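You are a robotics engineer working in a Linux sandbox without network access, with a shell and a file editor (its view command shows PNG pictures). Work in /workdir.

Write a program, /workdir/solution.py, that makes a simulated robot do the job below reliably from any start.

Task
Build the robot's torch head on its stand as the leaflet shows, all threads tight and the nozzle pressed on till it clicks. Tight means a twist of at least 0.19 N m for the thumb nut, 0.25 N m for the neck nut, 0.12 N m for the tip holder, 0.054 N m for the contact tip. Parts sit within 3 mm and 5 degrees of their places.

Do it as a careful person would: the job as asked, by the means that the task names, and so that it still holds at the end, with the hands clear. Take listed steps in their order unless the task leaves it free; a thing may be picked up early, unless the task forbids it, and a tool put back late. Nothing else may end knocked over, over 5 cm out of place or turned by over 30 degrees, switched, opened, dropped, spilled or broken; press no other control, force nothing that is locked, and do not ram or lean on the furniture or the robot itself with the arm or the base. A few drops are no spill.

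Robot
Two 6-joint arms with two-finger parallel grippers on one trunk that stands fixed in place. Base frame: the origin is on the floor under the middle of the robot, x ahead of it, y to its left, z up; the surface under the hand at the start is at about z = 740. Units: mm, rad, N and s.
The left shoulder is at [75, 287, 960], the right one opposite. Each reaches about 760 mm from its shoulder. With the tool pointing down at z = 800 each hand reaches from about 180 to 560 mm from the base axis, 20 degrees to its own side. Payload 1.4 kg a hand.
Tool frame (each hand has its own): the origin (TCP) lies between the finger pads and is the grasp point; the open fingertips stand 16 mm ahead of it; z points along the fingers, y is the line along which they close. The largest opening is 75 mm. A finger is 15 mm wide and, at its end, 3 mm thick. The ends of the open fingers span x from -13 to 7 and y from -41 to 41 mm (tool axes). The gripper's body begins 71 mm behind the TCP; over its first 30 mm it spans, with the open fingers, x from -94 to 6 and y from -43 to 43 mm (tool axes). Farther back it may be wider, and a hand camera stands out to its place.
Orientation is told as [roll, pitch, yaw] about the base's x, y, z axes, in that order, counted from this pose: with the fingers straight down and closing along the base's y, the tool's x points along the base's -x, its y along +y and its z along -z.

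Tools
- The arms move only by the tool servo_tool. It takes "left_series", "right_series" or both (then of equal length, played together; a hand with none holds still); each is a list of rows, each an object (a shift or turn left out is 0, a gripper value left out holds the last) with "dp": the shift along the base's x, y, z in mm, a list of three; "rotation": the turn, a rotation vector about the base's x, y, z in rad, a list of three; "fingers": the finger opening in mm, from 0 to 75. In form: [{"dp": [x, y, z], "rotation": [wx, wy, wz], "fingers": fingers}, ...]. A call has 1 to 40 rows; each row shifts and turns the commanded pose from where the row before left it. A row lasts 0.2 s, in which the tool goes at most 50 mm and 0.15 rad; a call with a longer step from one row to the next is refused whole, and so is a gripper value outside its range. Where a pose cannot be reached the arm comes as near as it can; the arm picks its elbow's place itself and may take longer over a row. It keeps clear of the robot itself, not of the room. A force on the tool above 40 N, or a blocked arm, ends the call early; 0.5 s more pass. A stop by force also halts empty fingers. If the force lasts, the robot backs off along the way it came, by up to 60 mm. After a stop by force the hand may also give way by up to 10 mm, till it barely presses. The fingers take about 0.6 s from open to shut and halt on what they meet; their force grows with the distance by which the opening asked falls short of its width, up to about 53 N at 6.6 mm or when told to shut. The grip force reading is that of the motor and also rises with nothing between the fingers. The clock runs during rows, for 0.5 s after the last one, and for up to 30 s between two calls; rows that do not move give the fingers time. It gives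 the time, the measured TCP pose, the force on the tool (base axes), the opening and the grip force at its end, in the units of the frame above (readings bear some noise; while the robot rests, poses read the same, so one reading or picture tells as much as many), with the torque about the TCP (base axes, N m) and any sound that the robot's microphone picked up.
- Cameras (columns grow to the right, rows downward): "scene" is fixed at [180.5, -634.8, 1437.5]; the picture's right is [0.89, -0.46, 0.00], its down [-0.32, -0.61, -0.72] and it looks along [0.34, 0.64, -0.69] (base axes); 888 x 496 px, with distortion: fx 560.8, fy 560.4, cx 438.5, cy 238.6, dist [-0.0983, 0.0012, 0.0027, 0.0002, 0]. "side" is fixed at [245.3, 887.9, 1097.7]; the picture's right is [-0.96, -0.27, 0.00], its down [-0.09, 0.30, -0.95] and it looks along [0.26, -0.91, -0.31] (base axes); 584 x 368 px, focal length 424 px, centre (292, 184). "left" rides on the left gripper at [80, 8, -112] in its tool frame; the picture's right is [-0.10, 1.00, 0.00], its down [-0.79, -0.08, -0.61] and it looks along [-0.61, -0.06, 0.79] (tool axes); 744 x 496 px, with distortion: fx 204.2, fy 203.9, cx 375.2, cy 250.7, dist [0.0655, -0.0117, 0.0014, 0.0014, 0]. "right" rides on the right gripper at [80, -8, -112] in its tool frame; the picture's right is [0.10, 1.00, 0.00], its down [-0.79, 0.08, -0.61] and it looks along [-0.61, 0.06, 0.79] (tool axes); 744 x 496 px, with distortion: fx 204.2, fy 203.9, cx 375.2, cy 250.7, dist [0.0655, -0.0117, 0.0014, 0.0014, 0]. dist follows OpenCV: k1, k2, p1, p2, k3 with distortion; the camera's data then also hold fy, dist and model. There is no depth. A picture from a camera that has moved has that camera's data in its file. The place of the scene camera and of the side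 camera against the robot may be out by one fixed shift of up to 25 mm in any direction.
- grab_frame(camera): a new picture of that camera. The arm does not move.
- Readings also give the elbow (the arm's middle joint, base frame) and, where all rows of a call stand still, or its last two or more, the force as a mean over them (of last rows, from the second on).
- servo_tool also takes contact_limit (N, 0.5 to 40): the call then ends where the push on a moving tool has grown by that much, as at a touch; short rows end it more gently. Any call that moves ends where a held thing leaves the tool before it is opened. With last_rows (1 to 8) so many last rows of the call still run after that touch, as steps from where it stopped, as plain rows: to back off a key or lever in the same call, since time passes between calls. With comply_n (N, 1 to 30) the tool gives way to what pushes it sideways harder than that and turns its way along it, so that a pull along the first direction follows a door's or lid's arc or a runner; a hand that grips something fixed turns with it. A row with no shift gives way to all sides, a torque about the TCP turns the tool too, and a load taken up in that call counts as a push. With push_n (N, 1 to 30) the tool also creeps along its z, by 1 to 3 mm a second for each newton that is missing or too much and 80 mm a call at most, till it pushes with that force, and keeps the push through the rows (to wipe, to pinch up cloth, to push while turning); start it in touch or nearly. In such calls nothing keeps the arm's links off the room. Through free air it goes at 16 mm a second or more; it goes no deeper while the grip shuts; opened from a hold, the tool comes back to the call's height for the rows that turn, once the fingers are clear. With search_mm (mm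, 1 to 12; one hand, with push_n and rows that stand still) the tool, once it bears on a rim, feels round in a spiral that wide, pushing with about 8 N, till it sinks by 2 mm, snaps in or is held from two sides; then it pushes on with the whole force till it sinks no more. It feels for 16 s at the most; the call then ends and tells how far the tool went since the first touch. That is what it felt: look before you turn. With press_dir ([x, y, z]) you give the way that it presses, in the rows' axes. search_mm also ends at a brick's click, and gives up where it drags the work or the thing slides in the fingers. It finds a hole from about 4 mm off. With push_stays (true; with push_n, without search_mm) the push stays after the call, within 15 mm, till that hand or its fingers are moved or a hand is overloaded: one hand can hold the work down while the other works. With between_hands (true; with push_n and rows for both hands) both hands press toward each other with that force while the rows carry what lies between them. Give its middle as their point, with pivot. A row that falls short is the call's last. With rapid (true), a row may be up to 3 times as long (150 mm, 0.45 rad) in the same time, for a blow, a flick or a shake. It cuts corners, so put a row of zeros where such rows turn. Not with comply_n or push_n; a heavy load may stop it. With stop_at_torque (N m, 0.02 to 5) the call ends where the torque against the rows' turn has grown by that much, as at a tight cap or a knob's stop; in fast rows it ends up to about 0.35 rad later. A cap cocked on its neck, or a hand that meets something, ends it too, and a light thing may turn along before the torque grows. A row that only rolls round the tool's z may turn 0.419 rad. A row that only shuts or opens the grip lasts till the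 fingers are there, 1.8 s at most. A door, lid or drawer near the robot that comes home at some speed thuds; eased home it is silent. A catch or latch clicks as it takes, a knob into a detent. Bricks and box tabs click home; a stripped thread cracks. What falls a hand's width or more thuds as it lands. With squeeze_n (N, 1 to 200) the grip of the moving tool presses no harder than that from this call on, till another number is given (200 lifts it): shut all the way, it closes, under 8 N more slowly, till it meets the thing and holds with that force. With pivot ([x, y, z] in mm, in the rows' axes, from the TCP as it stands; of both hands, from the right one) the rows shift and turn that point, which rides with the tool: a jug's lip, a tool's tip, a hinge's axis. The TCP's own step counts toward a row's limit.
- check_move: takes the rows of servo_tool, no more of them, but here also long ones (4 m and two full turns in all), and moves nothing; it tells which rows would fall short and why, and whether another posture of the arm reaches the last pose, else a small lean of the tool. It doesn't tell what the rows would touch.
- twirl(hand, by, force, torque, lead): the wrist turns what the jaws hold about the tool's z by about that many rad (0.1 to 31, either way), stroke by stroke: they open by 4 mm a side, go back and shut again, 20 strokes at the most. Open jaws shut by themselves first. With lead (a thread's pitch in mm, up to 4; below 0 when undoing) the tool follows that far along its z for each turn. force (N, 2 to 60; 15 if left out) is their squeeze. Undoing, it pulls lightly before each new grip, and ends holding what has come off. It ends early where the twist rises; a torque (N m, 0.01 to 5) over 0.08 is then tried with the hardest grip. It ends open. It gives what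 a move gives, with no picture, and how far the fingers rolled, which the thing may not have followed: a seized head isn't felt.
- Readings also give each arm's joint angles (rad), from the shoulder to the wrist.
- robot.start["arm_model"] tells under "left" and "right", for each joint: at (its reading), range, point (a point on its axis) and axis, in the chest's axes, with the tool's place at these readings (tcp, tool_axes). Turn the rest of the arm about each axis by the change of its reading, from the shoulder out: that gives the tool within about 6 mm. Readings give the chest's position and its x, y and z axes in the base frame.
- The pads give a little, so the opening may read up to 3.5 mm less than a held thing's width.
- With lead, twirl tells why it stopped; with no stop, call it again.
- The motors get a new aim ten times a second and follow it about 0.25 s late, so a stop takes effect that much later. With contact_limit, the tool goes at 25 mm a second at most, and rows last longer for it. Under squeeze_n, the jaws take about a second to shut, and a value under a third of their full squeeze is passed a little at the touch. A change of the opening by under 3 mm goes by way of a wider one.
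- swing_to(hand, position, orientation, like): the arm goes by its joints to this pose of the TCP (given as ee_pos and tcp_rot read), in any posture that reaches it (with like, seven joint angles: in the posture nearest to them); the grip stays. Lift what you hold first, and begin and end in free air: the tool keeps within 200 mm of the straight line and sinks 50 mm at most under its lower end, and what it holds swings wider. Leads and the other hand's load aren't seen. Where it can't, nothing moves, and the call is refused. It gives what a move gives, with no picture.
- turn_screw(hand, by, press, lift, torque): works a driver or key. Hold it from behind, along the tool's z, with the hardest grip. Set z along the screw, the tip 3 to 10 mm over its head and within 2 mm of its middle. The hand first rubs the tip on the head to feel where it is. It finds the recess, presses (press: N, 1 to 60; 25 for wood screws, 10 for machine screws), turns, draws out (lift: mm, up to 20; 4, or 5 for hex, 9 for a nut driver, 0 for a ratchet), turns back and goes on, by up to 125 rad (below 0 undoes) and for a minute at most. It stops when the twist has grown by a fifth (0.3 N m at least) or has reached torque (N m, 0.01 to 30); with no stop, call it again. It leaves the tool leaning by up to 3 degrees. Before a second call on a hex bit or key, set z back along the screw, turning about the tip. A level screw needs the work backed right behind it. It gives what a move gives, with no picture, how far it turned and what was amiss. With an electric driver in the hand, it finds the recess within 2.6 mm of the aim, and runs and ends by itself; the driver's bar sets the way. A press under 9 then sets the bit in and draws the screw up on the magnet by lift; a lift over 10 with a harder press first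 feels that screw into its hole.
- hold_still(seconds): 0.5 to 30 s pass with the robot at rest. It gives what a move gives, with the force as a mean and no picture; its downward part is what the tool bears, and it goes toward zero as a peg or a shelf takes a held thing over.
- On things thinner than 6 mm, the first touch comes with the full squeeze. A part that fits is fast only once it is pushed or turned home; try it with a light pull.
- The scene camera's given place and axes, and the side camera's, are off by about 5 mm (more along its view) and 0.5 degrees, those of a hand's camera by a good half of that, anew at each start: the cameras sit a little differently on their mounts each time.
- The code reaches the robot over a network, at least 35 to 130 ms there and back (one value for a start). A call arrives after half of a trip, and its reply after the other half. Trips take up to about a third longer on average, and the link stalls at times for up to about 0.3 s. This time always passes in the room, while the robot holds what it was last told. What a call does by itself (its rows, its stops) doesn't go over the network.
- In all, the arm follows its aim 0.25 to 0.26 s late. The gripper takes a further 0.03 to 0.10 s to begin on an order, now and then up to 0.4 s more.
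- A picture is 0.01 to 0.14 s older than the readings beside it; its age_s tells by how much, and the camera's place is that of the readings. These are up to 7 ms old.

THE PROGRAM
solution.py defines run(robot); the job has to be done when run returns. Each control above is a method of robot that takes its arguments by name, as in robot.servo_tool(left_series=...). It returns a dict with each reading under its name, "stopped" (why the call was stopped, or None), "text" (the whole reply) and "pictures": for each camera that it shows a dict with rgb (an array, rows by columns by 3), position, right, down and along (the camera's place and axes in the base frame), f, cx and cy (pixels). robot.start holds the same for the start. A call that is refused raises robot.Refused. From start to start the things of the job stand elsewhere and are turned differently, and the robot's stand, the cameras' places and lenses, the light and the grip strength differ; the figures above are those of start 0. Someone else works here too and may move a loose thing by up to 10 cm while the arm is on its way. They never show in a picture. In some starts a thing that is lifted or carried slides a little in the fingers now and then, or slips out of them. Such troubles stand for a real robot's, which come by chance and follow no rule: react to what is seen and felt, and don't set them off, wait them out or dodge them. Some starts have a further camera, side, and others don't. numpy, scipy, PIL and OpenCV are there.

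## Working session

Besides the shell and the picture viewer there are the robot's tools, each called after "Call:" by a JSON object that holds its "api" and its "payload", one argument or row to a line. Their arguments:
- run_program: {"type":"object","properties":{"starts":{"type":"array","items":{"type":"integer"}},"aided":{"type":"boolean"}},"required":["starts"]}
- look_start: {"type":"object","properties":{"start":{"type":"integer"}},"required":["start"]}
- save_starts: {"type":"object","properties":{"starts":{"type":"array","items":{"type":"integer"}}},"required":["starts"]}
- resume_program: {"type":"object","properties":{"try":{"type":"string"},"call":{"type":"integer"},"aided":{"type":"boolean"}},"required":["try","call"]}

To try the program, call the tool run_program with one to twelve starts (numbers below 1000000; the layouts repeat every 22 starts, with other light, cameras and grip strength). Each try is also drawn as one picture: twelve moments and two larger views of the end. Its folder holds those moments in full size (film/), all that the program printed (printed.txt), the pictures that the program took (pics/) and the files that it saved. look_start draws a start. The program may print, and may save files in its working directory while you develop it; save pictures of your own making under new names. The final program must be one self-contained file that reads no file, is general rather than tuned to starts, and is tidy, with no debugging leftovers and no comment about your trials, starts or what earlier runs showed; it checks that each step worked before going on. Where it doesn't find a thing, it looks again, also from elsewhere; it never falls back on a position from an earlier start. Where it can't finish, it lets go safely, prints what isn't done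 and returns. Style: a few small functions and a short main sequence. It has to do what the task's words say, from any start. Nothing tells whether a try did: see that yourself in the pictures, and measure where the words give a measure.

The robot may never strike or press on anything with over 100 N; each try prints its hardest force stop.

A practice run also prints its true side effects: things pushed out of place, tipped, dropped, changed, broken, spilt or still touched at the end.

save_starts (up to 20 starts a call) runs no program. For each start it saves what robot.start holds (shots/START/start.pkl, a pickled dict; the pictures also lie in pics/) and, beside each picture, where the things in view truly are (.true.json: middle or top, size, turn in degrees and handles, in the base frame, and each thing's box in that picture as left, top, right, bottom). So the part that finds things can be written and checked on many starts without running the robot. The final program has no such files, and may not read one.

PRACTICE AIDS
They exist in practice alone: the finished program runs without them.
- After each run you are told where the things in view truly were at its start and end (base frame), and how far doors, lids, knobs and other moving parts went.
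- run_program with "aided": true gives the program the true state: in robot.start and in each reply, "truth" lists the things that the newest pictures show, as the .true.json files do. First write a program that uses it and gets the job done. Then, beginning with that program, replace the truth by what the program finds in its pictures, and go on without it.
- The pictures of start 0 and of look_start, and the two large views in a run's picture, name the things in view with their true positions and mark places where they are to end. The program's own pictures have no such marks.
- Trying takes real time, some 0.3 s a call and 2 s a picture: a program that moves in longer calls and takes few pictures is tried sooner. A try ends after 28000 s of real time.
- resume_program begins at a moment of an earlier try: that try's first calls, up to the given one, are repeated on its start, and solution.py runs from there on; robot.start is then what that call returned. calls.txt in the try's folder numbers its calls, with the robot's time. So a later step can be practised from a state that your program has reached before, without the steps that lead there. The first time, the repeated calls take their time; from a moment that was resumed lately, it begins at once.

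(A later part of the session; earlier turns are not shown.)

View /workdir/v/a.png

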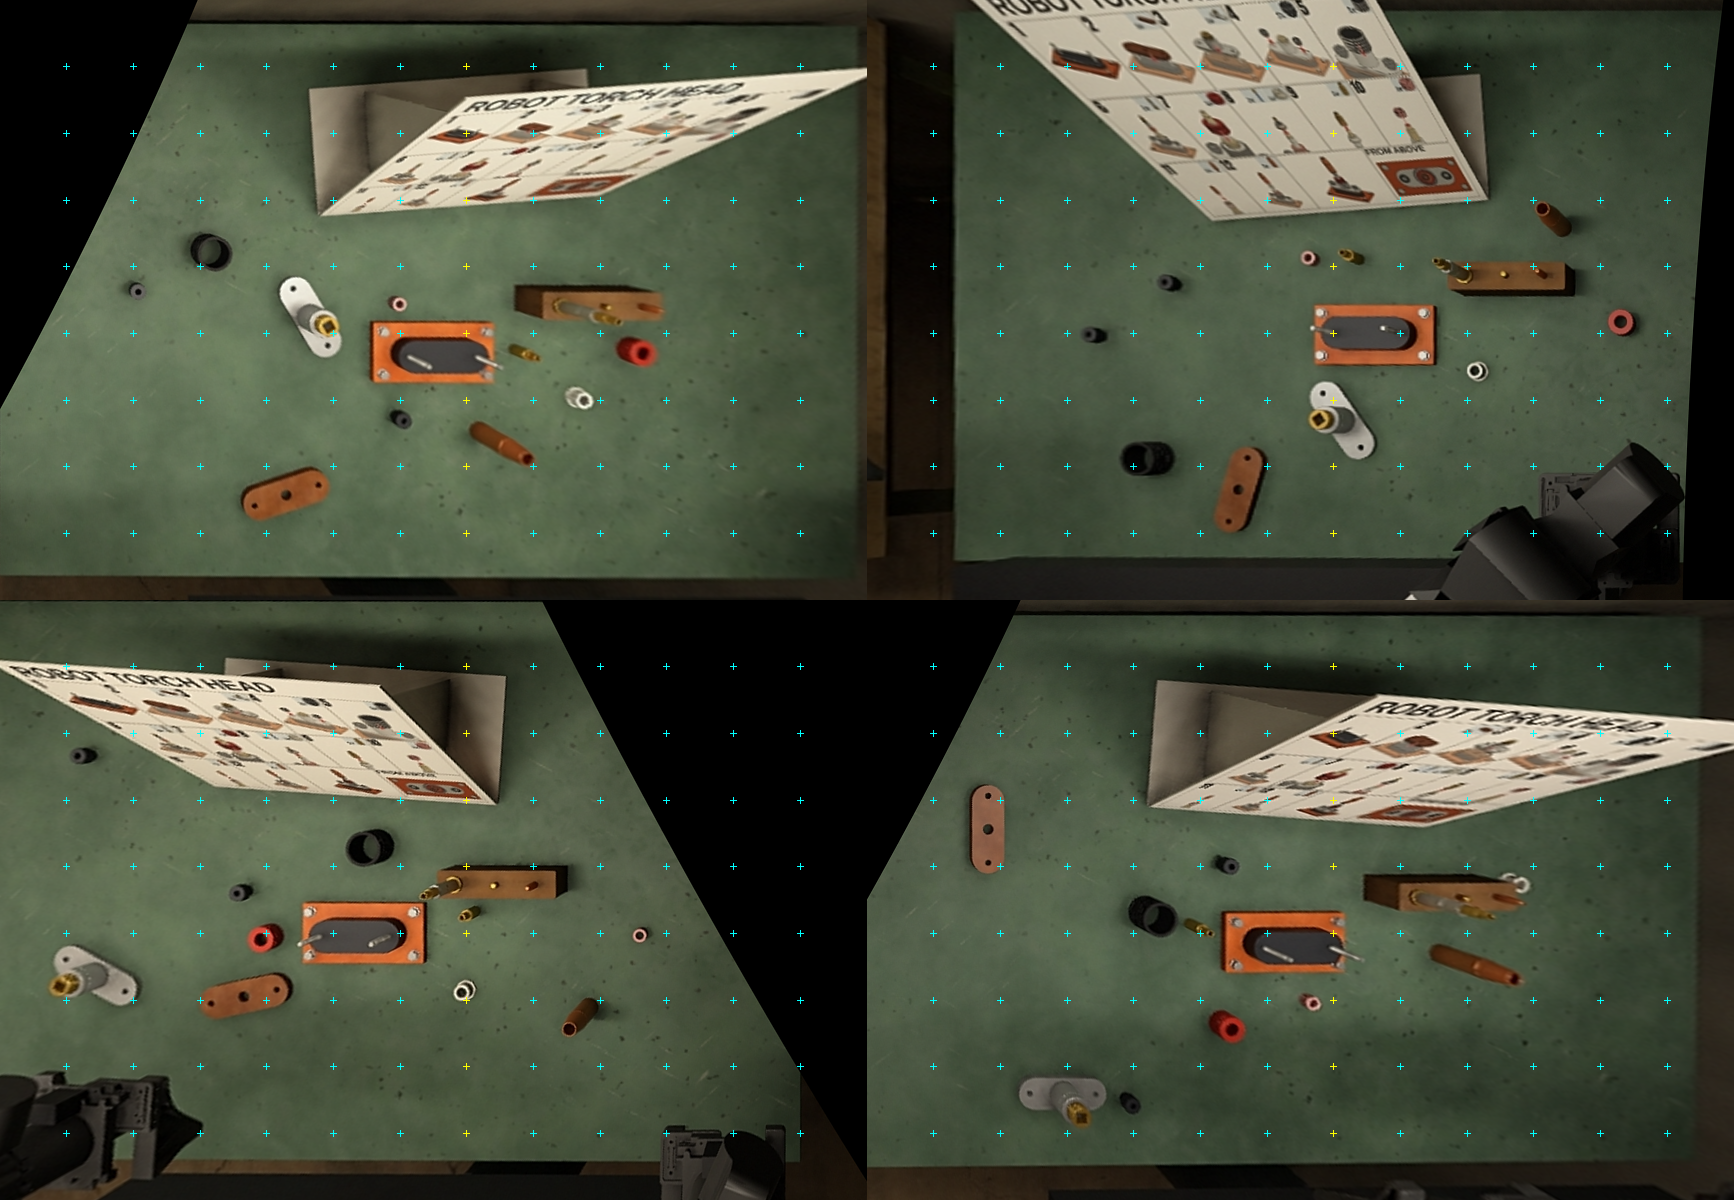

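```bash
cd /workdir; cat > kin.py <<'E'
import numpy as np, cv2, pickle, time
from scipy.spatial.transform import Rotation as Rot
DOWN=np.diag([-1.,1.,-1.])
def rpy(r): return Rot.from_euler('xyz',r).as_matrix()@DOWN
def rv(w): return cv2.Rodrigues(np.asarray(w,float))[0]
def logR(R): return Rot.from_matrix(R).as_rotvec()
J=[0,1,3,4,5,6]
class Kin:
    def __init__(s,m,chest=(0,0,960)):
        s.q0=np.array(m['at'])[J]; s.lim=np.array(m['range'])[J]
        s.pt=np.array(m['point'])[J]+chest; s.ax=np.array(m['axis'])[J]; s.ax/=np.linalg.norm(s.ax,axis=1)[:,None]
        s.tcp=np.array(m['tcp'])+chest; U,_,V=np.linalg.svd(np.array(m['tool_axes']).T); s.R=U@V
    def fk(s,q,full=False):
        R=np.eye(3); t=np.zeros(3); P=[];A=[];T=[]
        for i in range(6):
            P.append(R@s.pt[i]+t); A.append(R@s.ax[i])
            Q=rv(s.ax[i]*(q[i]-s.q0[i])); t=t+R@(s.pt[i]-Q@s.pt[i]); R=R@Q; T.append((R,t))
        if full: return R@s.tcp+t,R@s.R,np.array(P),np.array(A),T
        return R@s.tcp+t,R@s.R
    def jac(s,q):
        p,R,P,A,_=s.fk(q,True)
        return p,R,np.vstack([np.cross(A,p-P).T,A.T])
    def ik(s,p,R,q):
        q=np.array(q,float)
        for _ in range(60):
            p1,R1,Jm=s.jac(q); e=np.r_[p-p1,200*logR(R@R1.T)]; Jm[3:]*=200
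            if np.abs(e).max()<0.01: return q
            d=np.linalg.solve(Jm.T@Jm+25*np.eye(6),Jm.T@e); q=np.clip(q+d*min(1,0.4/np.abs(d).max()),s.lim[:,0],s.lim[:,1])
        return None
def tool(yaw,pitch,roll=0): return rv([0,0,yaw])@rv([0,-pitch,0])@rv([roll,0,0])@DOWN
class H:
    def __init__(s,robot,side,log):
        s.robot=robot; s.side=side; s.r=robot.start; s.log=log; s.k=Kin(robot.start['arm_model'][side]) if 'arm_model' in robot.start else None
    def pose(s): return np.array(s.r[s.side+'_ee_pos']),rpy(s.r[s.side+'_tcp_rot'])
    def q(s): return np.array(s.r[s.side+'_joint angles'])[J]
    def call(s,rows,**k):
        s.r=s.robot.servo_tool(**{s.side+'_series':rows},**k); s.log.append(('move',s.side,rows,k,{a:b for a,b in s.r.items() if a not in('truth',)})); return s.r
    def go(s,p,R,fingers=None,step=35,quiet=False,**k):
        p0,R0=s.pose()
        d=np.array(p)-p0; w=logR(R@R0.T)
        n=int(max(1,np.ceil(np.linalg.norm(d)/step),np.ceil(np.linalg.norm(w)/0.12)))
        rows=[{'dp':(d/n).tolist(),'rotation':(w/n).tolist()} for i in range(n)]
        if fingers is not None: rows[0]['fingers']=fingers
        r=s.call(rows,**k)
        p1,R1=s.pose()
        if not quiet: print(s.side,'go',np.round(p,1),'err',np.round(p1-p,1),np.round(np.degrees(logR(R1@R.T)),2),r['stopped'],r[s.side+'_wrist_force'],r['clock'])
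        return r
    def look(s,cam=None,tag=''):
        r=s.robot.grab_frame(camera=cam or s.side); p=r['pictures'][cam or s.side]
        s.log.append(('pic',s.side,cam or s.side,tag,p,{a:b for a,b in s.r.items() if a not in('truth',)})); return p
E
cat kin.py > solution.py; cat >> solution.py <<'E'
def run(robot):
    log=[]
    R=H(robot,'right',log); L=H(robot,'left',log)
    rng=np.random.default_rng(0)
    L.go([260,400,980],tool(0,0))
    def close(h,name,c,top,yaws,pitches):
        b=np.array([60,300 if h.side=='left' else -300]); a=np.arctan2(c[1]-b[1],c[0]-b[0])
        for dy in yaws:
          for th in pitches:
            T=tool(a+dy,th); p=np.array([c[0],c[1],top])
            if h.k.ik(p,T,h.q()) is None: print('no ik',name,dy,th); continue
            h.go([*h.pose()[0][:2],max(900,h.pose()[0][2])],h.pose()[1],quiet=True)
            h.go([c[0],c[1],900],T,quiet=True); h.go(p,T); h.go(p,T); h.look(tag=name)
    close(R,'sleeve',[303,-259],772,[0],[0,0.5])
    close(R,'necknut',[420,-338],775,[0],[0,0.6])
    close(R,'nozzle',[392,-184],820,[0],[0,0.7])
    close(R,'body',[334,-47],805,[0],[0,0.7])
    close(R,'holder',[486,-124],790,[-0.8],[0.2,0.5])
    close(R,'tip',[570,-270],815,[0],[0.4,0.9])
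    close(R,'liner',[570,-215],815,[-0.2],[0.4,0.9])
    close(R,'neck',[570,-155],855,[-0.2],[0.4,0.9])
    close(R,'stand',[490,0],850,[-0.5],[0.4,0.9])
    R.go([300,-400,980],tool(0,0))
    close(L,'plate',[340,234],775,[0],[0,0.5])
    close(L,'thumb',[287,435],775,[0],[0,0.6])
    close(L,'boot',[616,336],785,[0],[0.45,0.6])
    close(L,'diffuser',[640,-60],820,[0.5],[0.7])
    close(L,'stand',[490,0],850,[0.5],[0.4,0.9])
    pickle.dump((robot.start,log),open('log.pkl','wb'))
E
```

```text
(no output)
```

Call:
{"api": "run_program", "payload": {
  "starts": [0]
}}

```text
start 0: the program ran to its end; ended at 134 s after 132 calls; force stops 0; side effects: none; picture: runs/004_start0/film.png
truly, at the start (base frame, mm): insulating plate middle [340.0, 234.0, 745.0], turned 81.0 degrees; torch body middle [334.0, -47.0, 766.0], turned -141.0 degrees; rubber boot middle [616.0, 336.0, 755.0], turned 130.0 degrees; torch neck middle [570.0, -155.0, 808.0], turned -90.0 degrees; wire liner middle [570.0, -215.0, 768.0], turned -90.0 degrees; insulator sleeve middle [303.0, -259.0, 747.0], turned -19.0 degrees; gas diffuser middle [607.0, -104.0, 746.0], turned -173.0 degrees; thumb nut middle [594.0, 96.0, 749.0], turned 169.0 degrees; thumb nut middle [287.0, 435.0, 749.0], turned -5.0 degrees; neck nut middle [420.0, -338.0, 749.0], turned -171.0 degrees; tip holder middle [486.0, -124.0, 758.0], turned 170.0 degrees; contact tip middle [570.0, -270.0, 791.0], turned -90.0 degrees; gas nozzle middle [392.0, -184.0, 777.0], turned -43.0 degrees
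truly, at the end (base frame, mm): insulating plate middle [340.0, 234.0, 745.0], turned 81.0 degrees; torch body middle [334.0, -47.0, 766.0], turned -141.0 degrees; rubber boot middle [616.0, 336.0, 755.0], turned 130.0 degrees; torch neck middle [570.0, -155.0, 808.0], turned -90.0 degrees; wire liner middle [570.0, -215.0, 768.0], turned -90.0 degrees; insulator sleeve middle [303.0, -259.0, 747.0], turned -19.0 degrees; gas diffuser middle [607.0, -104.0, 746.0], turned -173.0 degrees; thumb nut middle [594.0, 96.0, 749.0], turned 169.0 degrees; thumb nut middle [287.0, 435.0, 749.0], turned -5.0 degrees; neck nut middle [420.0, -338.0, 749.0], turned -171.0 degrees; tip holder middle [486.0, -124.0, 758.0], turned 170.0 degrees; contact tip middle [570.0, -270.0, 791.0], turned -90.0 degrees; gas nozzle middle [392.0, -184.0, 777.0], turned -43.0 degrees; leaflet middle [806.0, -71.0, 873.0], turned -90.0 degrees
.5
right go [ 570 -215  815] err [-4.4 -0.4  0.1] [-0.22  0.87 -0.21] None [-0.7, -0.4, 1.0] 71.6
right go [ 570 -215  815] err [3.6 0.7 2.7] [ 0.19 -1.33 -0.21] None [0.0, -0.4, 2.2] 72.3
right go [ 570 -155  855] err [-15.5  -5.3  -1.7] [-0.97  3.94  0.33] None [-0.7, -0.7, 1.0] 76.0
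right go [ 570 -155  855] err [-1.1  0.9 -2.4] [ 0.24  0.36 -0.  ] None [2.5, 0.4, 0.9] 76.8
right go [ 570 -155  855] err [3.8 1.4 9. ] [ 0.45 -1.4  -0.23] None [-0.2, 0.0, 1.7] 80.1
right go [ 570 -155  855] err [6.3 1.7 4.3] [ 0.41 -2.21  0.03] None [-0.7, -0.1, 1.1] 80.9
right go [490   0 850] err [-10.   -6.   -1.9] [-1.5   2.37 -0.04] None [-0.4, -0.4, 1.8] 84.7
right go [490   0 850] err [ 1.2  0.6 -2.1] [ 0.4  -0.25 -0.2 ] None [1.4, 1.0, -0.1] 85.6
right go [490   0 850] err [2.6 0.4 6.8] [ 0.3  -1.12  0.04] None [-0.4, -0.7, 1.4] 88.9
right go [490   0 850] err [5.5 3.1 4.1] [ 0.84 -1.99  0.18] None [-3.4, -2.6, 1.0] 89.7
right go [ 300 -400  980] err [ 8.1  0.3 -5.9] [-0.47 -1.49 -0.98] None [-2.9, 0.9, -0.6] 93.1
left go [340 234 775] err [ 0.6 -2.7  4. ] [0.02 0.58 0.03] None [-1.7, -0.7, 0.5] 96.9
left go [340 234 775] err [ 3.4 -1.1 -2.8] [-0.2  -0.6   0.54] None [0.9, -0.9, 0.6] 97.7
left go [340 234 775] err [-0.9  2.  -0.2] [ 0.38  0.5  -0.01] None [0.0, -0.6, 1.4] 101.9
left go [340 234 775] err [ 7.6 -0.6  1.5] [-0.21 -1.95 -0.17] None [0.6, 0.1, 0.7] 102.7
left go [287 435 775] err [-10.5  -5.    5.3] [-1.42  2.42 -0.83] None [0.3, 0.6, 1.6] 107.6
left go [287 435 775] err [ 2.9  2.5 -1.3] [ 0.54 -0.35  0.09] None [-1.9, -0.1, 0.8] 108.4
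left go [287 435 775] err [-3.5 -1.1 42.7] [-0.3   1.16  0.19] None [-0.4, -0.2, 1.9] 112.5
left go [287 435 775] err [ 2.   1.  44.7] [ 0.57 -0.13  0.03] None [-0.7, -0.1, 2.3] 113.2
left go [616 336 785] err [-14.1  -0.6   5.2] [-0.15  2.4  -0.21] None [-0.9, -0.2, 2.9] 118.5
left go [616 336 785] err [ 1.3  0.6 -1.6] [ 0.02 -0.4  -0.32] None [-7.4, -0.9, 1.4] 119.2
left go [616 336 785] err [4.7 0.4 8.3] [ 0.05 -0.86 -0.38] None [0.4, -0.4, 2.2] 123.1
left go [616 336 785] err [ 2.1 -0.2  0.5] [ 0.09 -0.74 -0.35] None [-0.6, 0.8, 2.8] 123.8
no ik diffuser 0.5 0.7
left go [490   0 850] err [-10.3   4.7  -0.8] [1.27 2.28 0.47] None [0.2, 0.3, 2.4] 128.9
left go [490   0 850] err [ 2.8 -0.6 -3.2] [-0.54 -0.64  0.84] None [-4.3, 3.0, -0.7] 130.0
left go [490   0 850] err [1.7 1.4 8.7] [-0.14 -1.31  0.07] None [-0.9, 0.1, 2.4] 133.3
left go [490   0 850] err [ 4.1 -2.6  3.9] [-0.49 -1.91 -0.13] None [-3.3, 2.8, 1.0] 134.2
```

```bash
cd /workdir; ls runs/004_start0 ; ls *.pkl; cat > t3.py <<'E'
import pickle,cv2,numpy as np,sys
st,log=pickle.load(open('runs/004_start0/log.pkl','rb'))
P=[l for l in log if l[0]=='pic']
ims=[]
for l in P:
    im=l[4]['rgb'][...,::-1]
    c=cv2.resize(im[150:330,285:465][::-1,::-1],None,fx=2.2,fy=2.2,interpolation=cv2.INTER_CUBIC); cv2.putText(c,l[3],(5,20),0,0.7,(0,255,255),2); ims.append(c)
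while len(ims)%5: ims.append(ims[0]*0)
cv2.imwrite('v/a.png',np.vstack([np.hstack(ims[i:i+5]) for i in range(0,len(ims),5)]))
cv2.imwrite('v/b.png',np.vstack([np.hstack([P[i][4]['rgb'][::-1,::-1,::-1] for i in j]) for j in ((0,1),(16,17))]))
E
python3 t3.py
```

```text
calls.txt
film
film.png
log.pkl
pics
printed.txt
solution.pyls: cannot access '*.pkl': No such file or directory
```

View /workdir/v/a.png

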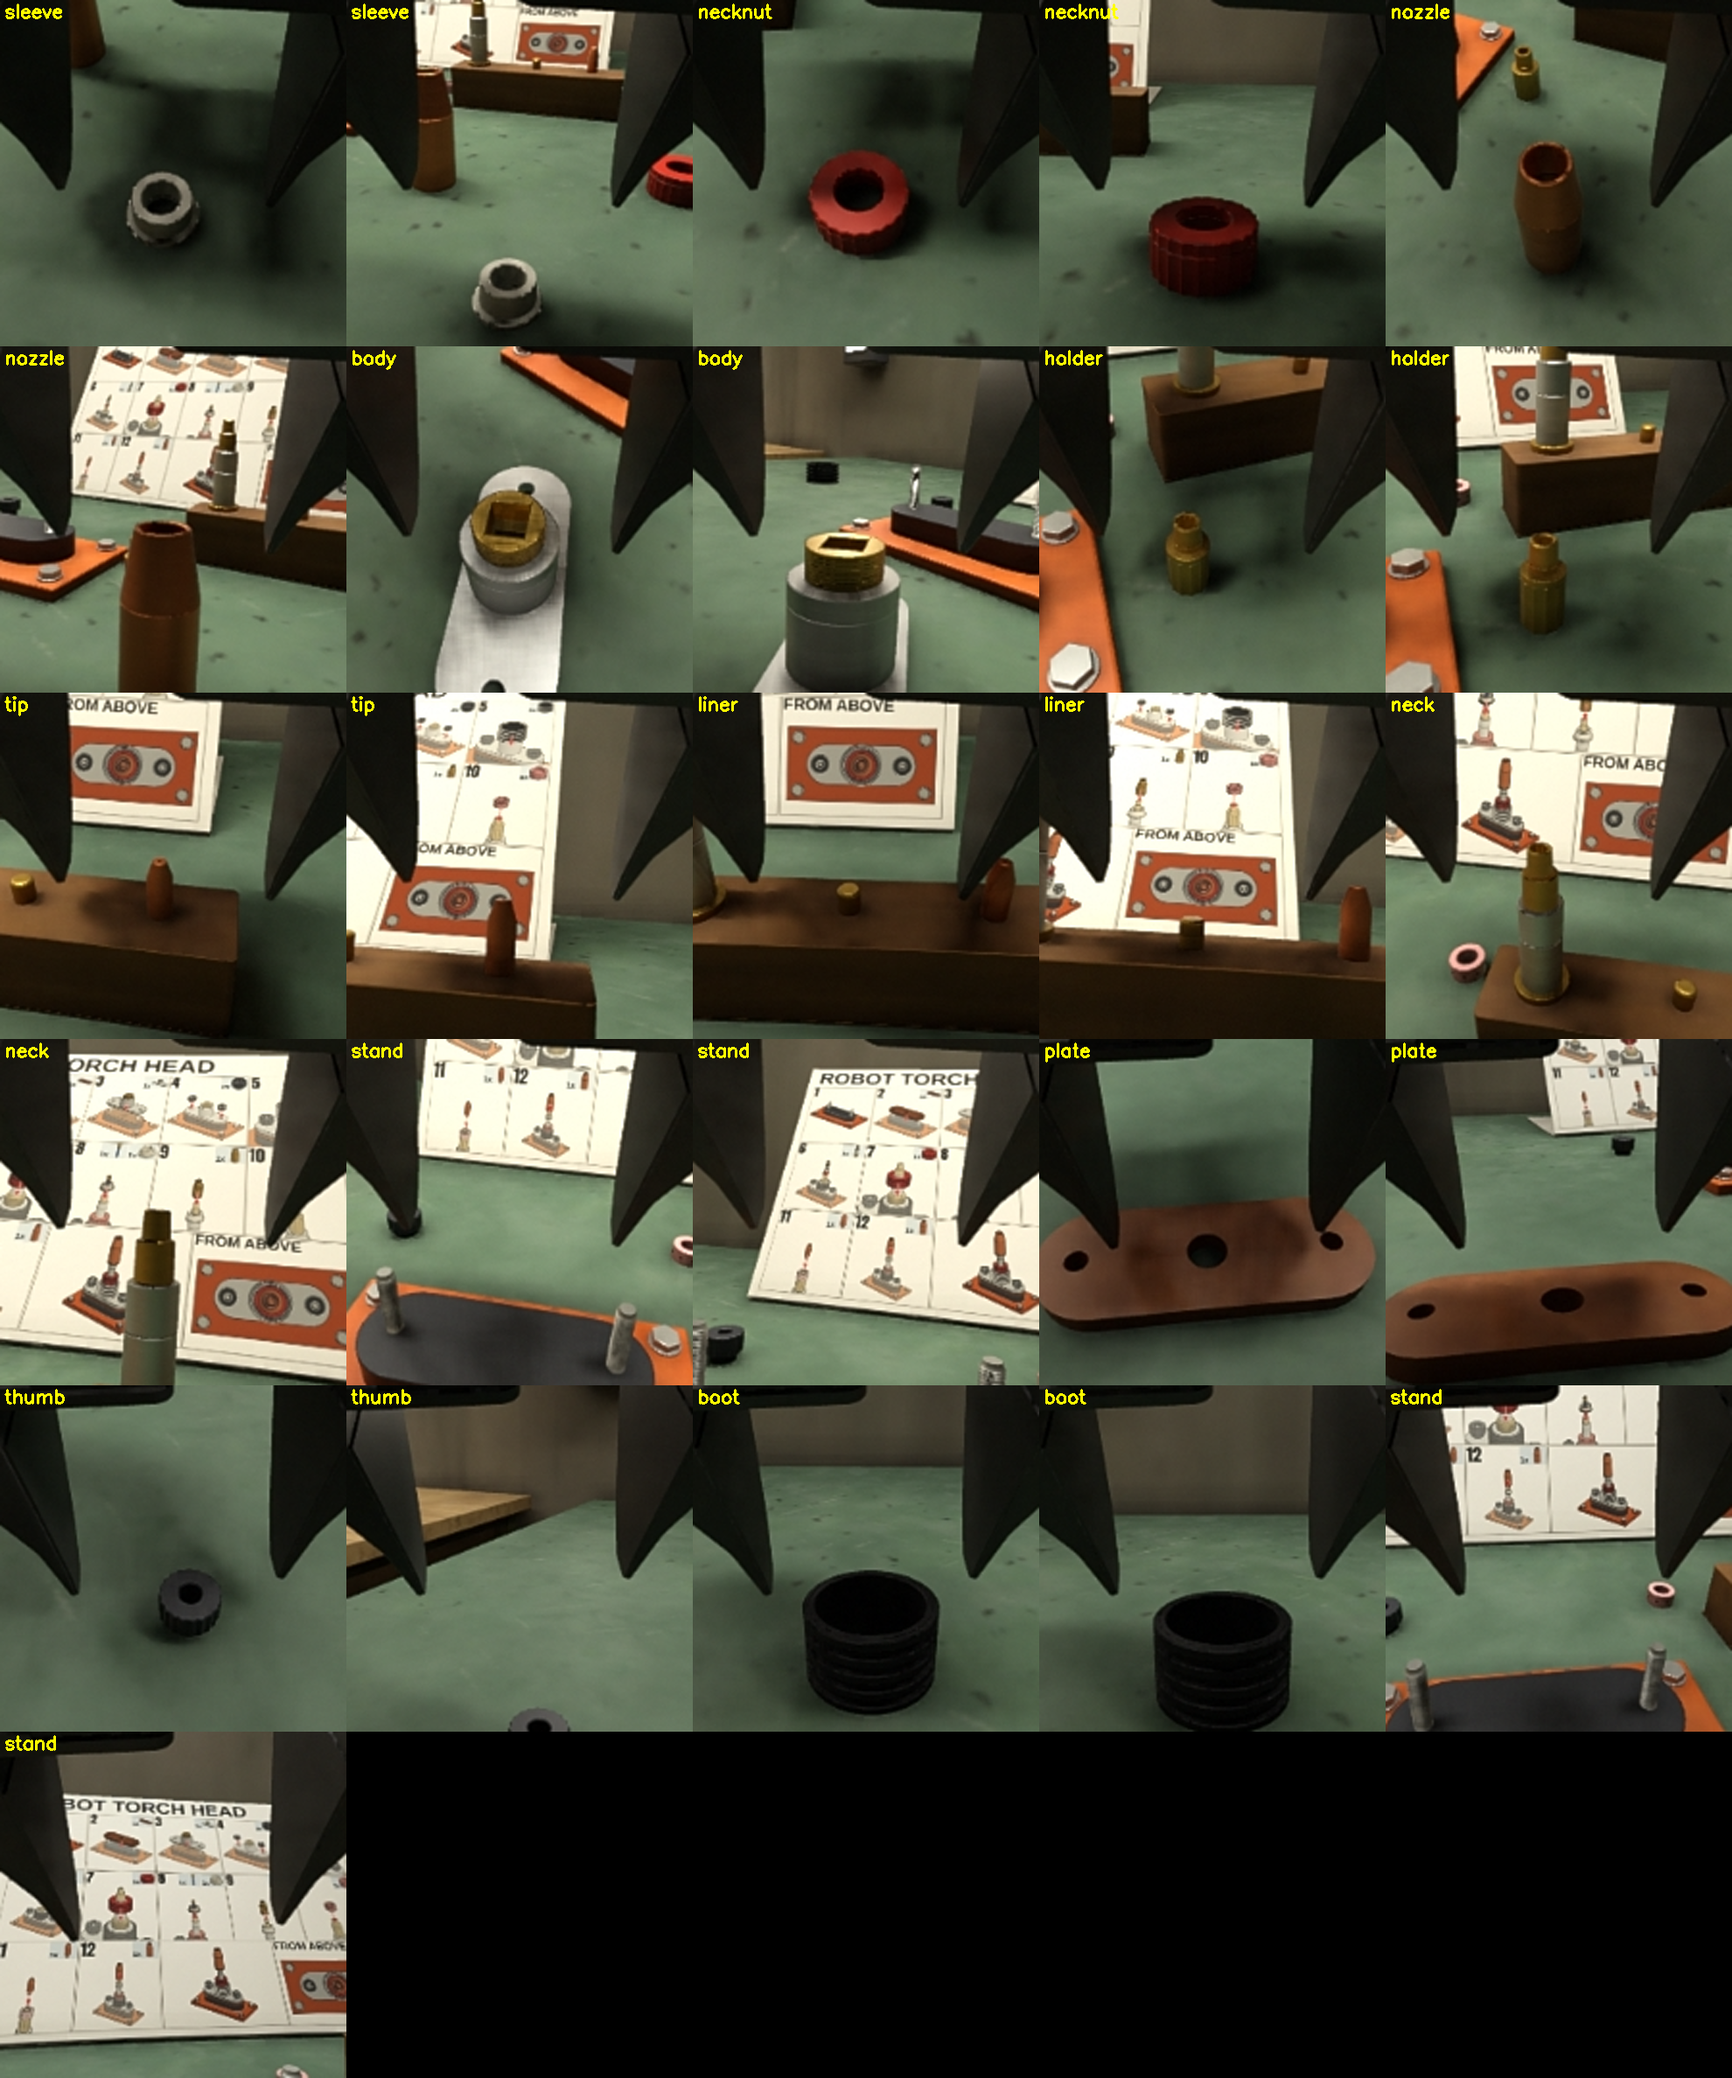

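View /workdir/v/b.png

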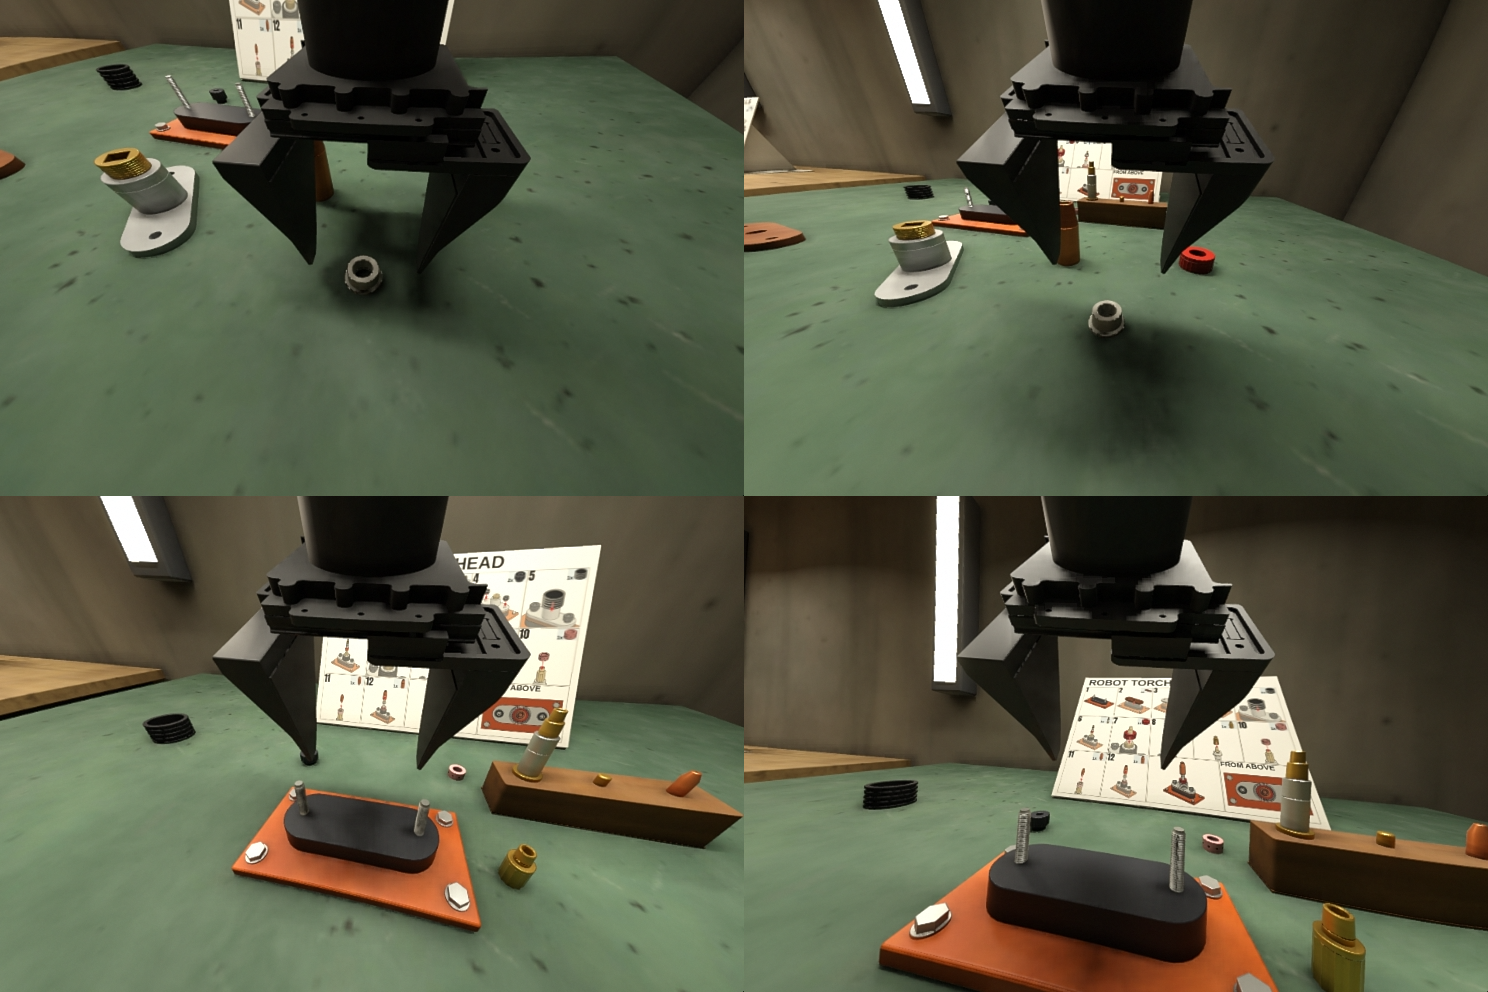

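```bash
cd /workdir; cat kin.py > solution.py; cat >> solution.py <<'E'
def run(robot):
    log=[]
    R=H(robot,'right',log); L=H(robot,'left',log)
    rng=np.random.default_rng(0)
    L.go([260,400,980],tool(0,0))
    np.set_printoptions(precision=2,suppress=True,linewidth=200)
    cp,cR=R.pose()
    def show(t):
        p,T=R.pose(); qc=R.k.ik(cp,cR,R.q())
        print(t,'err',p-cp,np.degrees(logR(T@cR.T)),'dq',np.degrees(R.q()-qc),R.r['right_wrist_force'])
    def cmd(p,T,n):
        nonlocal cp,cR
        d=np.array(p)-cp; w=logR(T@cR.T)
        R.call([{'dp':(d/n).tolist(),'rotation':(w/n).tolist()}]*n); cp,cR=np.array(p,float),T
    for p,T,n in [([480,-200,900],tool(0.2,0.5),7),([480,-200,850],tool(0.2,0.5),2),([480,-200,900],tool(0.2,0.5),10),([400,-300,900],tool(0,0.1),20),([480,-200,900],tool(0.2,0.5),20)]:
        cmd(p,T,n); show('move')
        for i in range(3):
            R.call([{'dp':[0,0,0]}]); show('  zero')
        R.r=robot.hold_still(seconds=3); show('  hold')
    for size in (0.5,2,5):
        for i in range(8):
            d=rng.normal(size=3); d*=size/np.linalg.norm(d)
            cmd(cp+d,cR,1); show(f'step {d}')
        R.call([{'dp':[0,0,0]}]*3); show('  zero')
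    for h,o,sg in ((R,L,-1),(L,R,1)):
        o.go([260,-sg*450,980],tool(0,0))
        n=0
        while n<36:
            p=np.array([rng.uniform(300,600),sg*rng.uniform(-80,450),rng.uniform(890,980)])
            a=np.arctan2(p[1]-sg*300,p[0]-60)
            T=tool(a+rng.uniform(-1,1),rng.uniform(-0.1,0.8),rng.uniform(-0.1,0.1))
            if (p+T@[80,0,-112])[2]<900 or (p+T@[-94,0,-71])[0]>680 or np.hypot(p[0]-60,p[1]-sg*300)<300: continue
            if h.k.ik(p,T,h.q()) is None: continue
            h.go(p,T,quiet=True); h.call([{'dp':[0,0,0]}]*3); h.look(); n+=1
    pickle.dump((robot.start,log),open('log.pkl','wb'))
E
```

```text
(no output)
```

Call:
{"api": "run_program", "payload": {
  "starts": [0,2,4]
}}

```text
start 0: the program ran to its end; ended at 331 s after 271 calls; force stops 0; side effects: none; picture: runs/005_start0/film.png
truly, at the start (base frame, mm): insulating plate middle [340.0, 234.0, 745.0], turned 81.0 degrees; torch body middle [334.0, -47.0, 766.0], turned -141.0 degrees; rubber boot middle [616.0, 336.0, 755.0], turned 130.0 degrees; torch neck middle [570.0, -155.0, 808.0], turned -90.0 degrees; wire liner middle [570.0, -215.0, 768.0], turned -90.0 degrees; insulator sleeve middle [303.0, -259.0, 747.0], turned -19.0 degrees; gas diffuser middle [607.0, -104.0, 746.0], turned -173.0 degrees; thumb nut middle [594.0, 96.0, 749.0], turned 169.0 degrees; thumb nut middle [287.0, 435.0, 749.0], turned -5.0 degrees; neck nut middle [420.0, -338.0, 749.0], turned -171.0 degrees; tip holder middle [486.0, -124.0, 758.0], turned 170.0 degrees; contact tip middle [570.0, -270.0, 791.0], turned -90.0 degrees; gas nozzle middle [392.0, -184.0, 777.0], turned -43.0 degrees
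truly, at the end (base frame, mm): insulating plate middle [340.0, 234.0, 745.0], turned 81.0 degrees; torch body middle [334.0, -47.0, 766.0], turned -141.0 degrees; rubber boot middle [616.0, 336.0, 755.0], turned 130.0 degrees; torch neck middle [570.0, -155.0, 808.0], turned -90.0 degrees; wire liner middle [570.0, -215.0, 768.0], turned -90.0 degrees; insulator sleeve middle [303.0, -259.0, 747.0], turned -19.0 degrees; gas diffuser middle [607.0, -104.0, 746.0], turned -173.0 degrees; thumb nut middle [594.0, 96.0, 749.0], turned 169.0 degrees; thumb nut middle [287.0, 435.0, 749.0], turned -5.0 degrees; neck nut middle [420.0, -338.0, 749.0], turned -171.0 degrees; tip holder middle [486.0, -124.0, 758.0], turned 170.0 degrees; contact tip middle [570.0, -270.0, 791.0], turned -90.0 degrees; gas nozzle middle [392.0, -184.0, 777.0], turned -43.0 degrees
.05  0.22  0.23] dq [ 0.05 -0.22 -0.12  0.46 -0.06 -0.1 ] [-1.7, -0.6, 2.0]
step [ 1.54  0.16 -1.27] err [-3.14 -0.03  0.14] [-0.11  0.56  0.17] dq [ 0.02 -0.22  0.14  0.6  -0.04 -0.07] [-4.4, -0.9, -0.1]
step [-1.75 -0.87  0.42] err [-2.39  0.54 -1.18] [-0.14  0.67  0.17] dq [ 0.09  0.08 -0.01  0.61 -0.01 -0.01] [2.7, -0.1, 1.0]
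step [-1.94 -0.4  -0.31] err [-2.45  0.94 -2.27] [-0.17  0.84  0.23] dq [ 0.14  0.24 -0.16  0.72 -0.02 -0.02] [4.6, 0.7, 0.1]
step [1.59 0.63 1.04] err [-3.24  0.72 -2.72] [-0.13  0.62  0.23] dq [ 0.1   0.08  0.31  0.25 -0.03 -0.05] [-1.7, -0.4, -0.3]
step [-1.27 -0.25  1.52] err [-1.47  0.67 -2.94] [-0.09  0.45  0.11] dq [ 0.09  0.33  0.16  0.03 -0.04 -0.06] [2.9, 0.9, -1.3]
step [ 1.21 -1.02  1.23] err [-0.38  0.89 -1.77] [0.06 0.19 0.11] dq [ 0.11  0.21  0.1  -0.19  0.05  0.11] [-0.9, -0.8, -0.9]
step [1.71 0.99 0.34] err [ 0.42  0.9  -0.1 ] [ 0.17 -0.32  0.11] dq [ 0.03 -0.16  0.18 -0.42  0.01  0.03] [-2.6, -1.3, 0.0]
step [-0.25  1.18  1.59] err [ 0.87  0.51 -0.39] [ 0.17 -0.32  0.23] dq [ 0.02 -0.07  0.26 -0.47 -0.07 -0.12] [-1.9, 0.0, -0.8]
  zero err [ 0.87  0.61 -0.29] [ 0.14 -0.2   0.17] dq [ 0.02 -0.07  0.14 -0.47 -0.07 -0.12] [-2.4, -1.7, -1.6]
step [3.99 2.91 0.79] err [0.19 0.9  1.92] [ 0.14 -0.67  0.46] dq [ 0.09 -0.58  0.4  -0.51 -0.15 -0.36] [-4.8, -2.1, -0.6]
step [-4.39 -0.02  2.39] err [ 1.28  1.42 -0.27] [ 0.05 -0.22  0.52] dq [ 0.11  0.17 -0.08 -0.38 -0.22 -0.44] [4.1, 0.5, 0.5]
step [-4.55  1.4   1.52] err [ 2.63  1.82 -0.29] [ 0.05 -0.22  0.52] dq [ 0.03  0.42 -0.39 -0.28 -0.16 -0.41] [5.2, 0.9, -0.9]
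step [ 2.28 -3.88 -2.17] err [-0.35  1.4   0.38] [ 0.01 -0.06  0.06] dq [ 0.21  0.03 -0.08  0.1   0.14  0.15] [1.3, 0.6, 0.4]
step [-1.02 -2.73  4.06] err [ 0.87  2.54 -1.58] [ 0.03 -0.17 -0.17] dq [ 0.34  0.21  0.09 -0.47  0.2   0.46] [2.0, 1.3, -1.5]
step [-3.82  2.54 -1.99] err [-1.71  0.9  -1.19] [-0.09  0.45  0.17] dq [0.13 0.12 0.1  0.3  0.07 0.02] [4.8, 0.9, -0.2]
step [3.67 3.06 1.47] err [-0.28  1.14  0.94] [ 0.07 -0.34  0.34] dq [ 0.16 -0.36  0.35 -0.34 -0.07 -0.19] [-4.2, -1.4, -1.2]
step [-4.77  0.11  1.48] err [ 1.2   1.03 -1.44] [ 0.01 -0.06  0.46] dq [ 0.03  0.35 -0.15 -0.32 -0.17 -0.36] [4.5, 0.3, 1.0]
  zero err [ 0.4   1.13 -1.74] [ 0.01 -0.06  0.57] dq [ 0.14  0.29  0.08 -0.32 -0.16 -0.36] [4.3, 0.8, -0.5]
left go [260 450 980] err [-1.7 -2.8  0.8] [ 0.29 -0.11 -0.11] None [-1.4, -2.7, -2.2] 68.8
right go [ 260 -450  980] err [-0.1  0.2  1.1] [ 0.58 -0.8   0.98] None [-2.8, 0.6, -1.4] 201.2

start 2: the program ran to its end; ended at 329 s after 271 calls; force stops 0; side effects: none; picture: runs/005_start2/film.png
truly, at the start (base frame, mm): insulating plate middle [276.0, 270.0, 745.0], turned 108.0 degrees; torch body middle [542.0, 234.0, 766.0], turned 31.0 degrees; rubber boot middle [641.0, 386.0, 755.0], turned 47.0 degrees; torch neck middle [570.0, -105.0, 808.0], turned -90.0 degrees; wire liner middle [570.0, -165.0, 768.0], turned -90.0 degrees; insulator sleeve middle [421.0, -171.0, 747.0], turned -28.0 degrees; gas diffuser middle [563.0, 102.0, 746.0], turned -148.0 degrees; thumb nut middle [582.0, 495.0, 749.0], turned -35.0 degrees; thumb nut middle [391.0, 100.0, 749.0], turned 23.0 degrees; neck nut middle [493.0, -252.0, 749.0], turned 111.0 degrees; tip holder middle [492.0, -79.0, 758.0], turned 58.0 degrees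; contact tip middle [570.0, -220.0, 791.0], turned -90.0 degrees; gas nozzle middle [368.0, -26.0, 777.0], turned 160.0 degrees
truly, at the end (base frame, mm): insulating plate middle [276.0, 270.0, 745.0], turned 108.0 degrees; torch body middle [542.0, 234.0, 766.0], turned 31.0 degrees; rubber boot middle [641.0, 386.0, 755.0], turned 47.0 degrees; torch neck middle [570.0, -105.0, 808.0], turned -90.0 degrees; wire liner middle [570.0, -165.0, 768.0], turned -90.0 degrees; insulator sleeve middle [421.0, -171.0, 747.0], turned -28.0 degrees; gas diffuser middle [563.0, 102.0, 746.0], turned -148.0 degrees; thumb nut middle [582.0, 495.0, 749.0], turned -35.0 degrees; thumb nut middle [391.0, 100.0, 749.0], turned 23.0 degrees; neck nut middle [493.0, -252.0, 749.0], turned 111.0 degrees; tip holder middle [492.0, -79.0, 758.0], turned 58.0 degrees; contact tip middle [570.0, -220.0, 791.0], turned -90.0 degrees; gas nozzle middle [368.0, -26.0, 777.0], turned 160.0 degrees
]
  zero err [-1.9   0.33 -0.33] [0.35 0.54 0.42] dq [-0.11  0.05 -0.11  0.57 -0.57 -0.21] [-1.9, 0.5, -0.4]
step [ 1.54  0.16 -1.27] err [-3.24 -0.23  0.04] [0.32 0.71 0.36] dq [-0.08 -0.23  0.09  0.71 -0.56 -0.18] [-3.0, -0.8, -0.7]
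step [-1.75 -0.87  0.42] err [-2.59 -0.26 -1.28] [0.3  0.82 0.3 ] dq [-0.13  0.07  0.01  0.67 -0.53 -0.13] [5.3, 0.5, 0.1]
step [-1.94 -0.4  -0.31] err [-2.85 -0.76 -1.67] [0.26 0.99 0.19] dq [-0.25  0.18 -0.15  0.83 -0.53 -0.13] [3.1, 0.8, 0.7]
step [1.59 0.63 1.04] err [-2.14 -0.68 -0.72] [0.28 0.64 0.16] dq [-0.29 -0.05  0.09  0.48 -0.55 -0.16] [-2.0, -1.0, -0.7]
step [-1.27 -0.25  1.52] err [-0.57  0.37 -1.34] [0.38 0.43 0.3 ] dq [-0.18  0.26 -0.11  0.25 -0.55 -0.17] [3.8, 0.2, 0.6]
step [ 1.21 -1.02  1.23] err [-0.48  0.09 -1.57] [0.39 0.37 0.19] dq [-0.17  0.15  0.11 -0.08 -0.46 -0.01] [-0.5, -0.1, -2.4]
step [1.71 0.99 0.34] err [0.92 0.5  1.6 ] [ 0.46 -0.26  0.16] dq [-0.19 -0.17  0.02 -0.24 -0.5  -0.08] [-3.3, -1.3, -1.2]
step [-0.25  1.18  1.59] err [ 0.47  1.01 -0.09] [ 0.5  -0.19  0.36] dq [-0.03 -0.08  0.16 -0.47 -0.59 -0.24] [-2.4, -0.8, -1.4]
  zero err [0.57 1.01 0.01] [ 0.5  -0.19  0.36] dq [-0.03 -0.08  0.15 -0.36 -0.59 -0.23] [-2.4, -1.3, -0.2]
step [3.99 2.91 0.79] err [1.39 0.8  1.82] [ 0.46 -0.49  0.54] dq [-0.13 -0.25  0.12 -0.51 -0.61 -0.48] [-3.9, -1.4, -0.2]
step [-4.39 -0.02  2.39] err [ 2.28  1.02 -0.27] [ 0.3  -0.23  0.65] dq [-0.05  0.39 -0.24 -0.27 -0.62 -0.61] [4.8, 1.1, 0.1]
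step [-4.55  1.4   1.52] err [2.43 0.62 0.71] [ 0.3  -0.23  0.65] dq [-0.13  0.18 -0.37 -0.17 -0.68 -0.64] [4.3, 0.6, 0.7]
step [ 2.28 -3.88 -2.17] err [0.65 1.1  2.28] [ 0.28 -0.12  0.25] dq [-0.01 -0.09 -0.35  0.21 -0.38 -0.08] [-0.1, 0.3, 1.0]
step [-1.02 -2.73  4.06] err [ 1.87  1.54 -0.88] [ 0.28 -0.12 -0.03] dq [ 0.06  0.37 -0.19 -0.35 -0.2   0.12] [2.7, 0.0, -0.6]
step [-3.82  2.54 -1.99] err [ 0.39 -0.2  -0.69] [0.18 0.39 0.25] dq [-0.15  0.45 -0.52  0.41 -0.44 -0.21] [5.0, 0.4, -0.3]
step [3.67 3.06 1.47] err [1.72 0.04 2.04] [ 0.34 -0.4   0.48] dq [-0.23 -0.2  -0.15 -0.23 -0.59 -0.48] [-4.0, -1.6, -0.6]
step [-4.77  0.11  1.48] err [ 0.9   0.23 -1.54] [0.23 0.11 0.71] dq [-0.13  0.34 -0.14 -0.15 -0.57 -0.65] [5.9, 0.6, -0.9]
  zero err [ 0.7   0.23 -1.64] [0.23 0.11 0.71] dq [-0.13  0.28 -0.14 -0.15 -0.57 -0.65] [4.2, 1.0, 0.1]
left go [260 450 980] err [-2.4 -3.1 -0.5] [-0.    0.23  2.01] None [-2.4, -2.4, -1.7] 67.7
right go [ 260 -450  980] err [ 1.3  1.  -0.1] [ 0.52 -0.8   0.  ] None [-3.1, 0.9, -1.3] 199.4

start 4: the program crashed; ended at 1 s after 2 calls; force stops 0; side effects: none; picture: runs/005_start4/film.png
truly, at the start (base frame, mm): insulating plate middle [256.0, 155.0, 745.0], turned -17.0 degrees; torch body middle [361.0, -1.0, 766.0], turned 35.0 degrees; rubber boot middle [303.0, 286.0, 755.0], turned -141.0 degrees; torch neck middle [570.0, -205.0, 808.0], turned -90.0 degrees; wire liner middle [570.0, -265.0, 768.0], turned -90.0 degrees; insulator sleeve middle [435.0, -204.0, 747.0], turned -179.0 degrees; gas diffuser middle [605.0, 48.0, 746.0], turned -51.0 degrees; thumb nut middle [567.0, 258.0, 749.0], turned 134.0 degrees; thumb nut middle [488.0, 372.0, 749.0], turned 118.0 degrees; neck nut middle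 [508.0, -424.0, 749.0], turned 114.0 degrees; tip holder middle [606.0, -21.0, 758.0], turned 175.0 degrees; contact tip middle [570.0, -320.0, 791.0], turned -90.0 degrees; gas nozzle middle [654.0, -330.0, 777.0], turned 32.0 degrees
truly, at the end (base frame, mm): insulating plate middle [256.0, 155.0, 745.0], turned -17.0 degrees; torch body middle [361.0, -1.0, 766.0], turned 35.0 degrees; rubber boot middle [303.0, 286.0, 755.0], turned -141.0 degrees; torch neck middle [570.0, -205.0, 808.0], turned -90.0 degrees; wire liner middle [570.0, -265.0, 768.0], turned -90.0 degrees; insulator sleeve middle [435.0, -204.0, 747.0], turned -179.0 degrees; gas diffuser middle [605.0, 48.0, 746.0], turned -51.0 degrees; thumb nut middle [567.0, 258.0, 749.0], turned 134.0 degrees; thumb nut middle [488.0, 372.0, 749.0], turned 118.0 degrees; neck nut middle [508.0, -424.0, 749.0], turned 114.0 degrees; tip holder middle [606.0, -21.0, 758.0], turned 175.0 degrees; contact tip middle [570.0, -320.0, 791.0], turned -90.0 degrees; gas nozzle middle [654.0, -330.0, 777.0], turned 32.0 degrees
left go [260 400 980] err [ 0.9  0.2 -0.8] [-0.    0.29  0.63] None [0.8, 0.7, 0.2] 0.8
Traceback (most recent call last):
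  File "solution.py", line 66, in run
    cmd(p,T,n); show('move')
    ~~~^^^^^^^
  File "solution.py", line 64, in cmd
    R.call([{'dp':(d/n).tolist(),'rotation':(w/n).tolist()}]*n); cp,cR=np.array(p,float),T
    ~~~~~~^^^^^^^^^^^^^^^^^^^^^^^^^^^^^^^^^^^^^^^^^^^^^^^^^^^^^
  File "solution.py", line 37, in call
    s.r=s.robot.servo_tool(**{s.side+'_series':rows},**k); s.log.append(('move',s.side,rows,k,{a:b for a,b in s.r.items() if a not in('truth',)})); return s.r
        ~~~~~~~~~~~~~~~~~~^^^^^^^^^^^^^^^^^^^^^^^^^^^^^^^
Refused: row 1 steps farther than a row can; nothing moved
```

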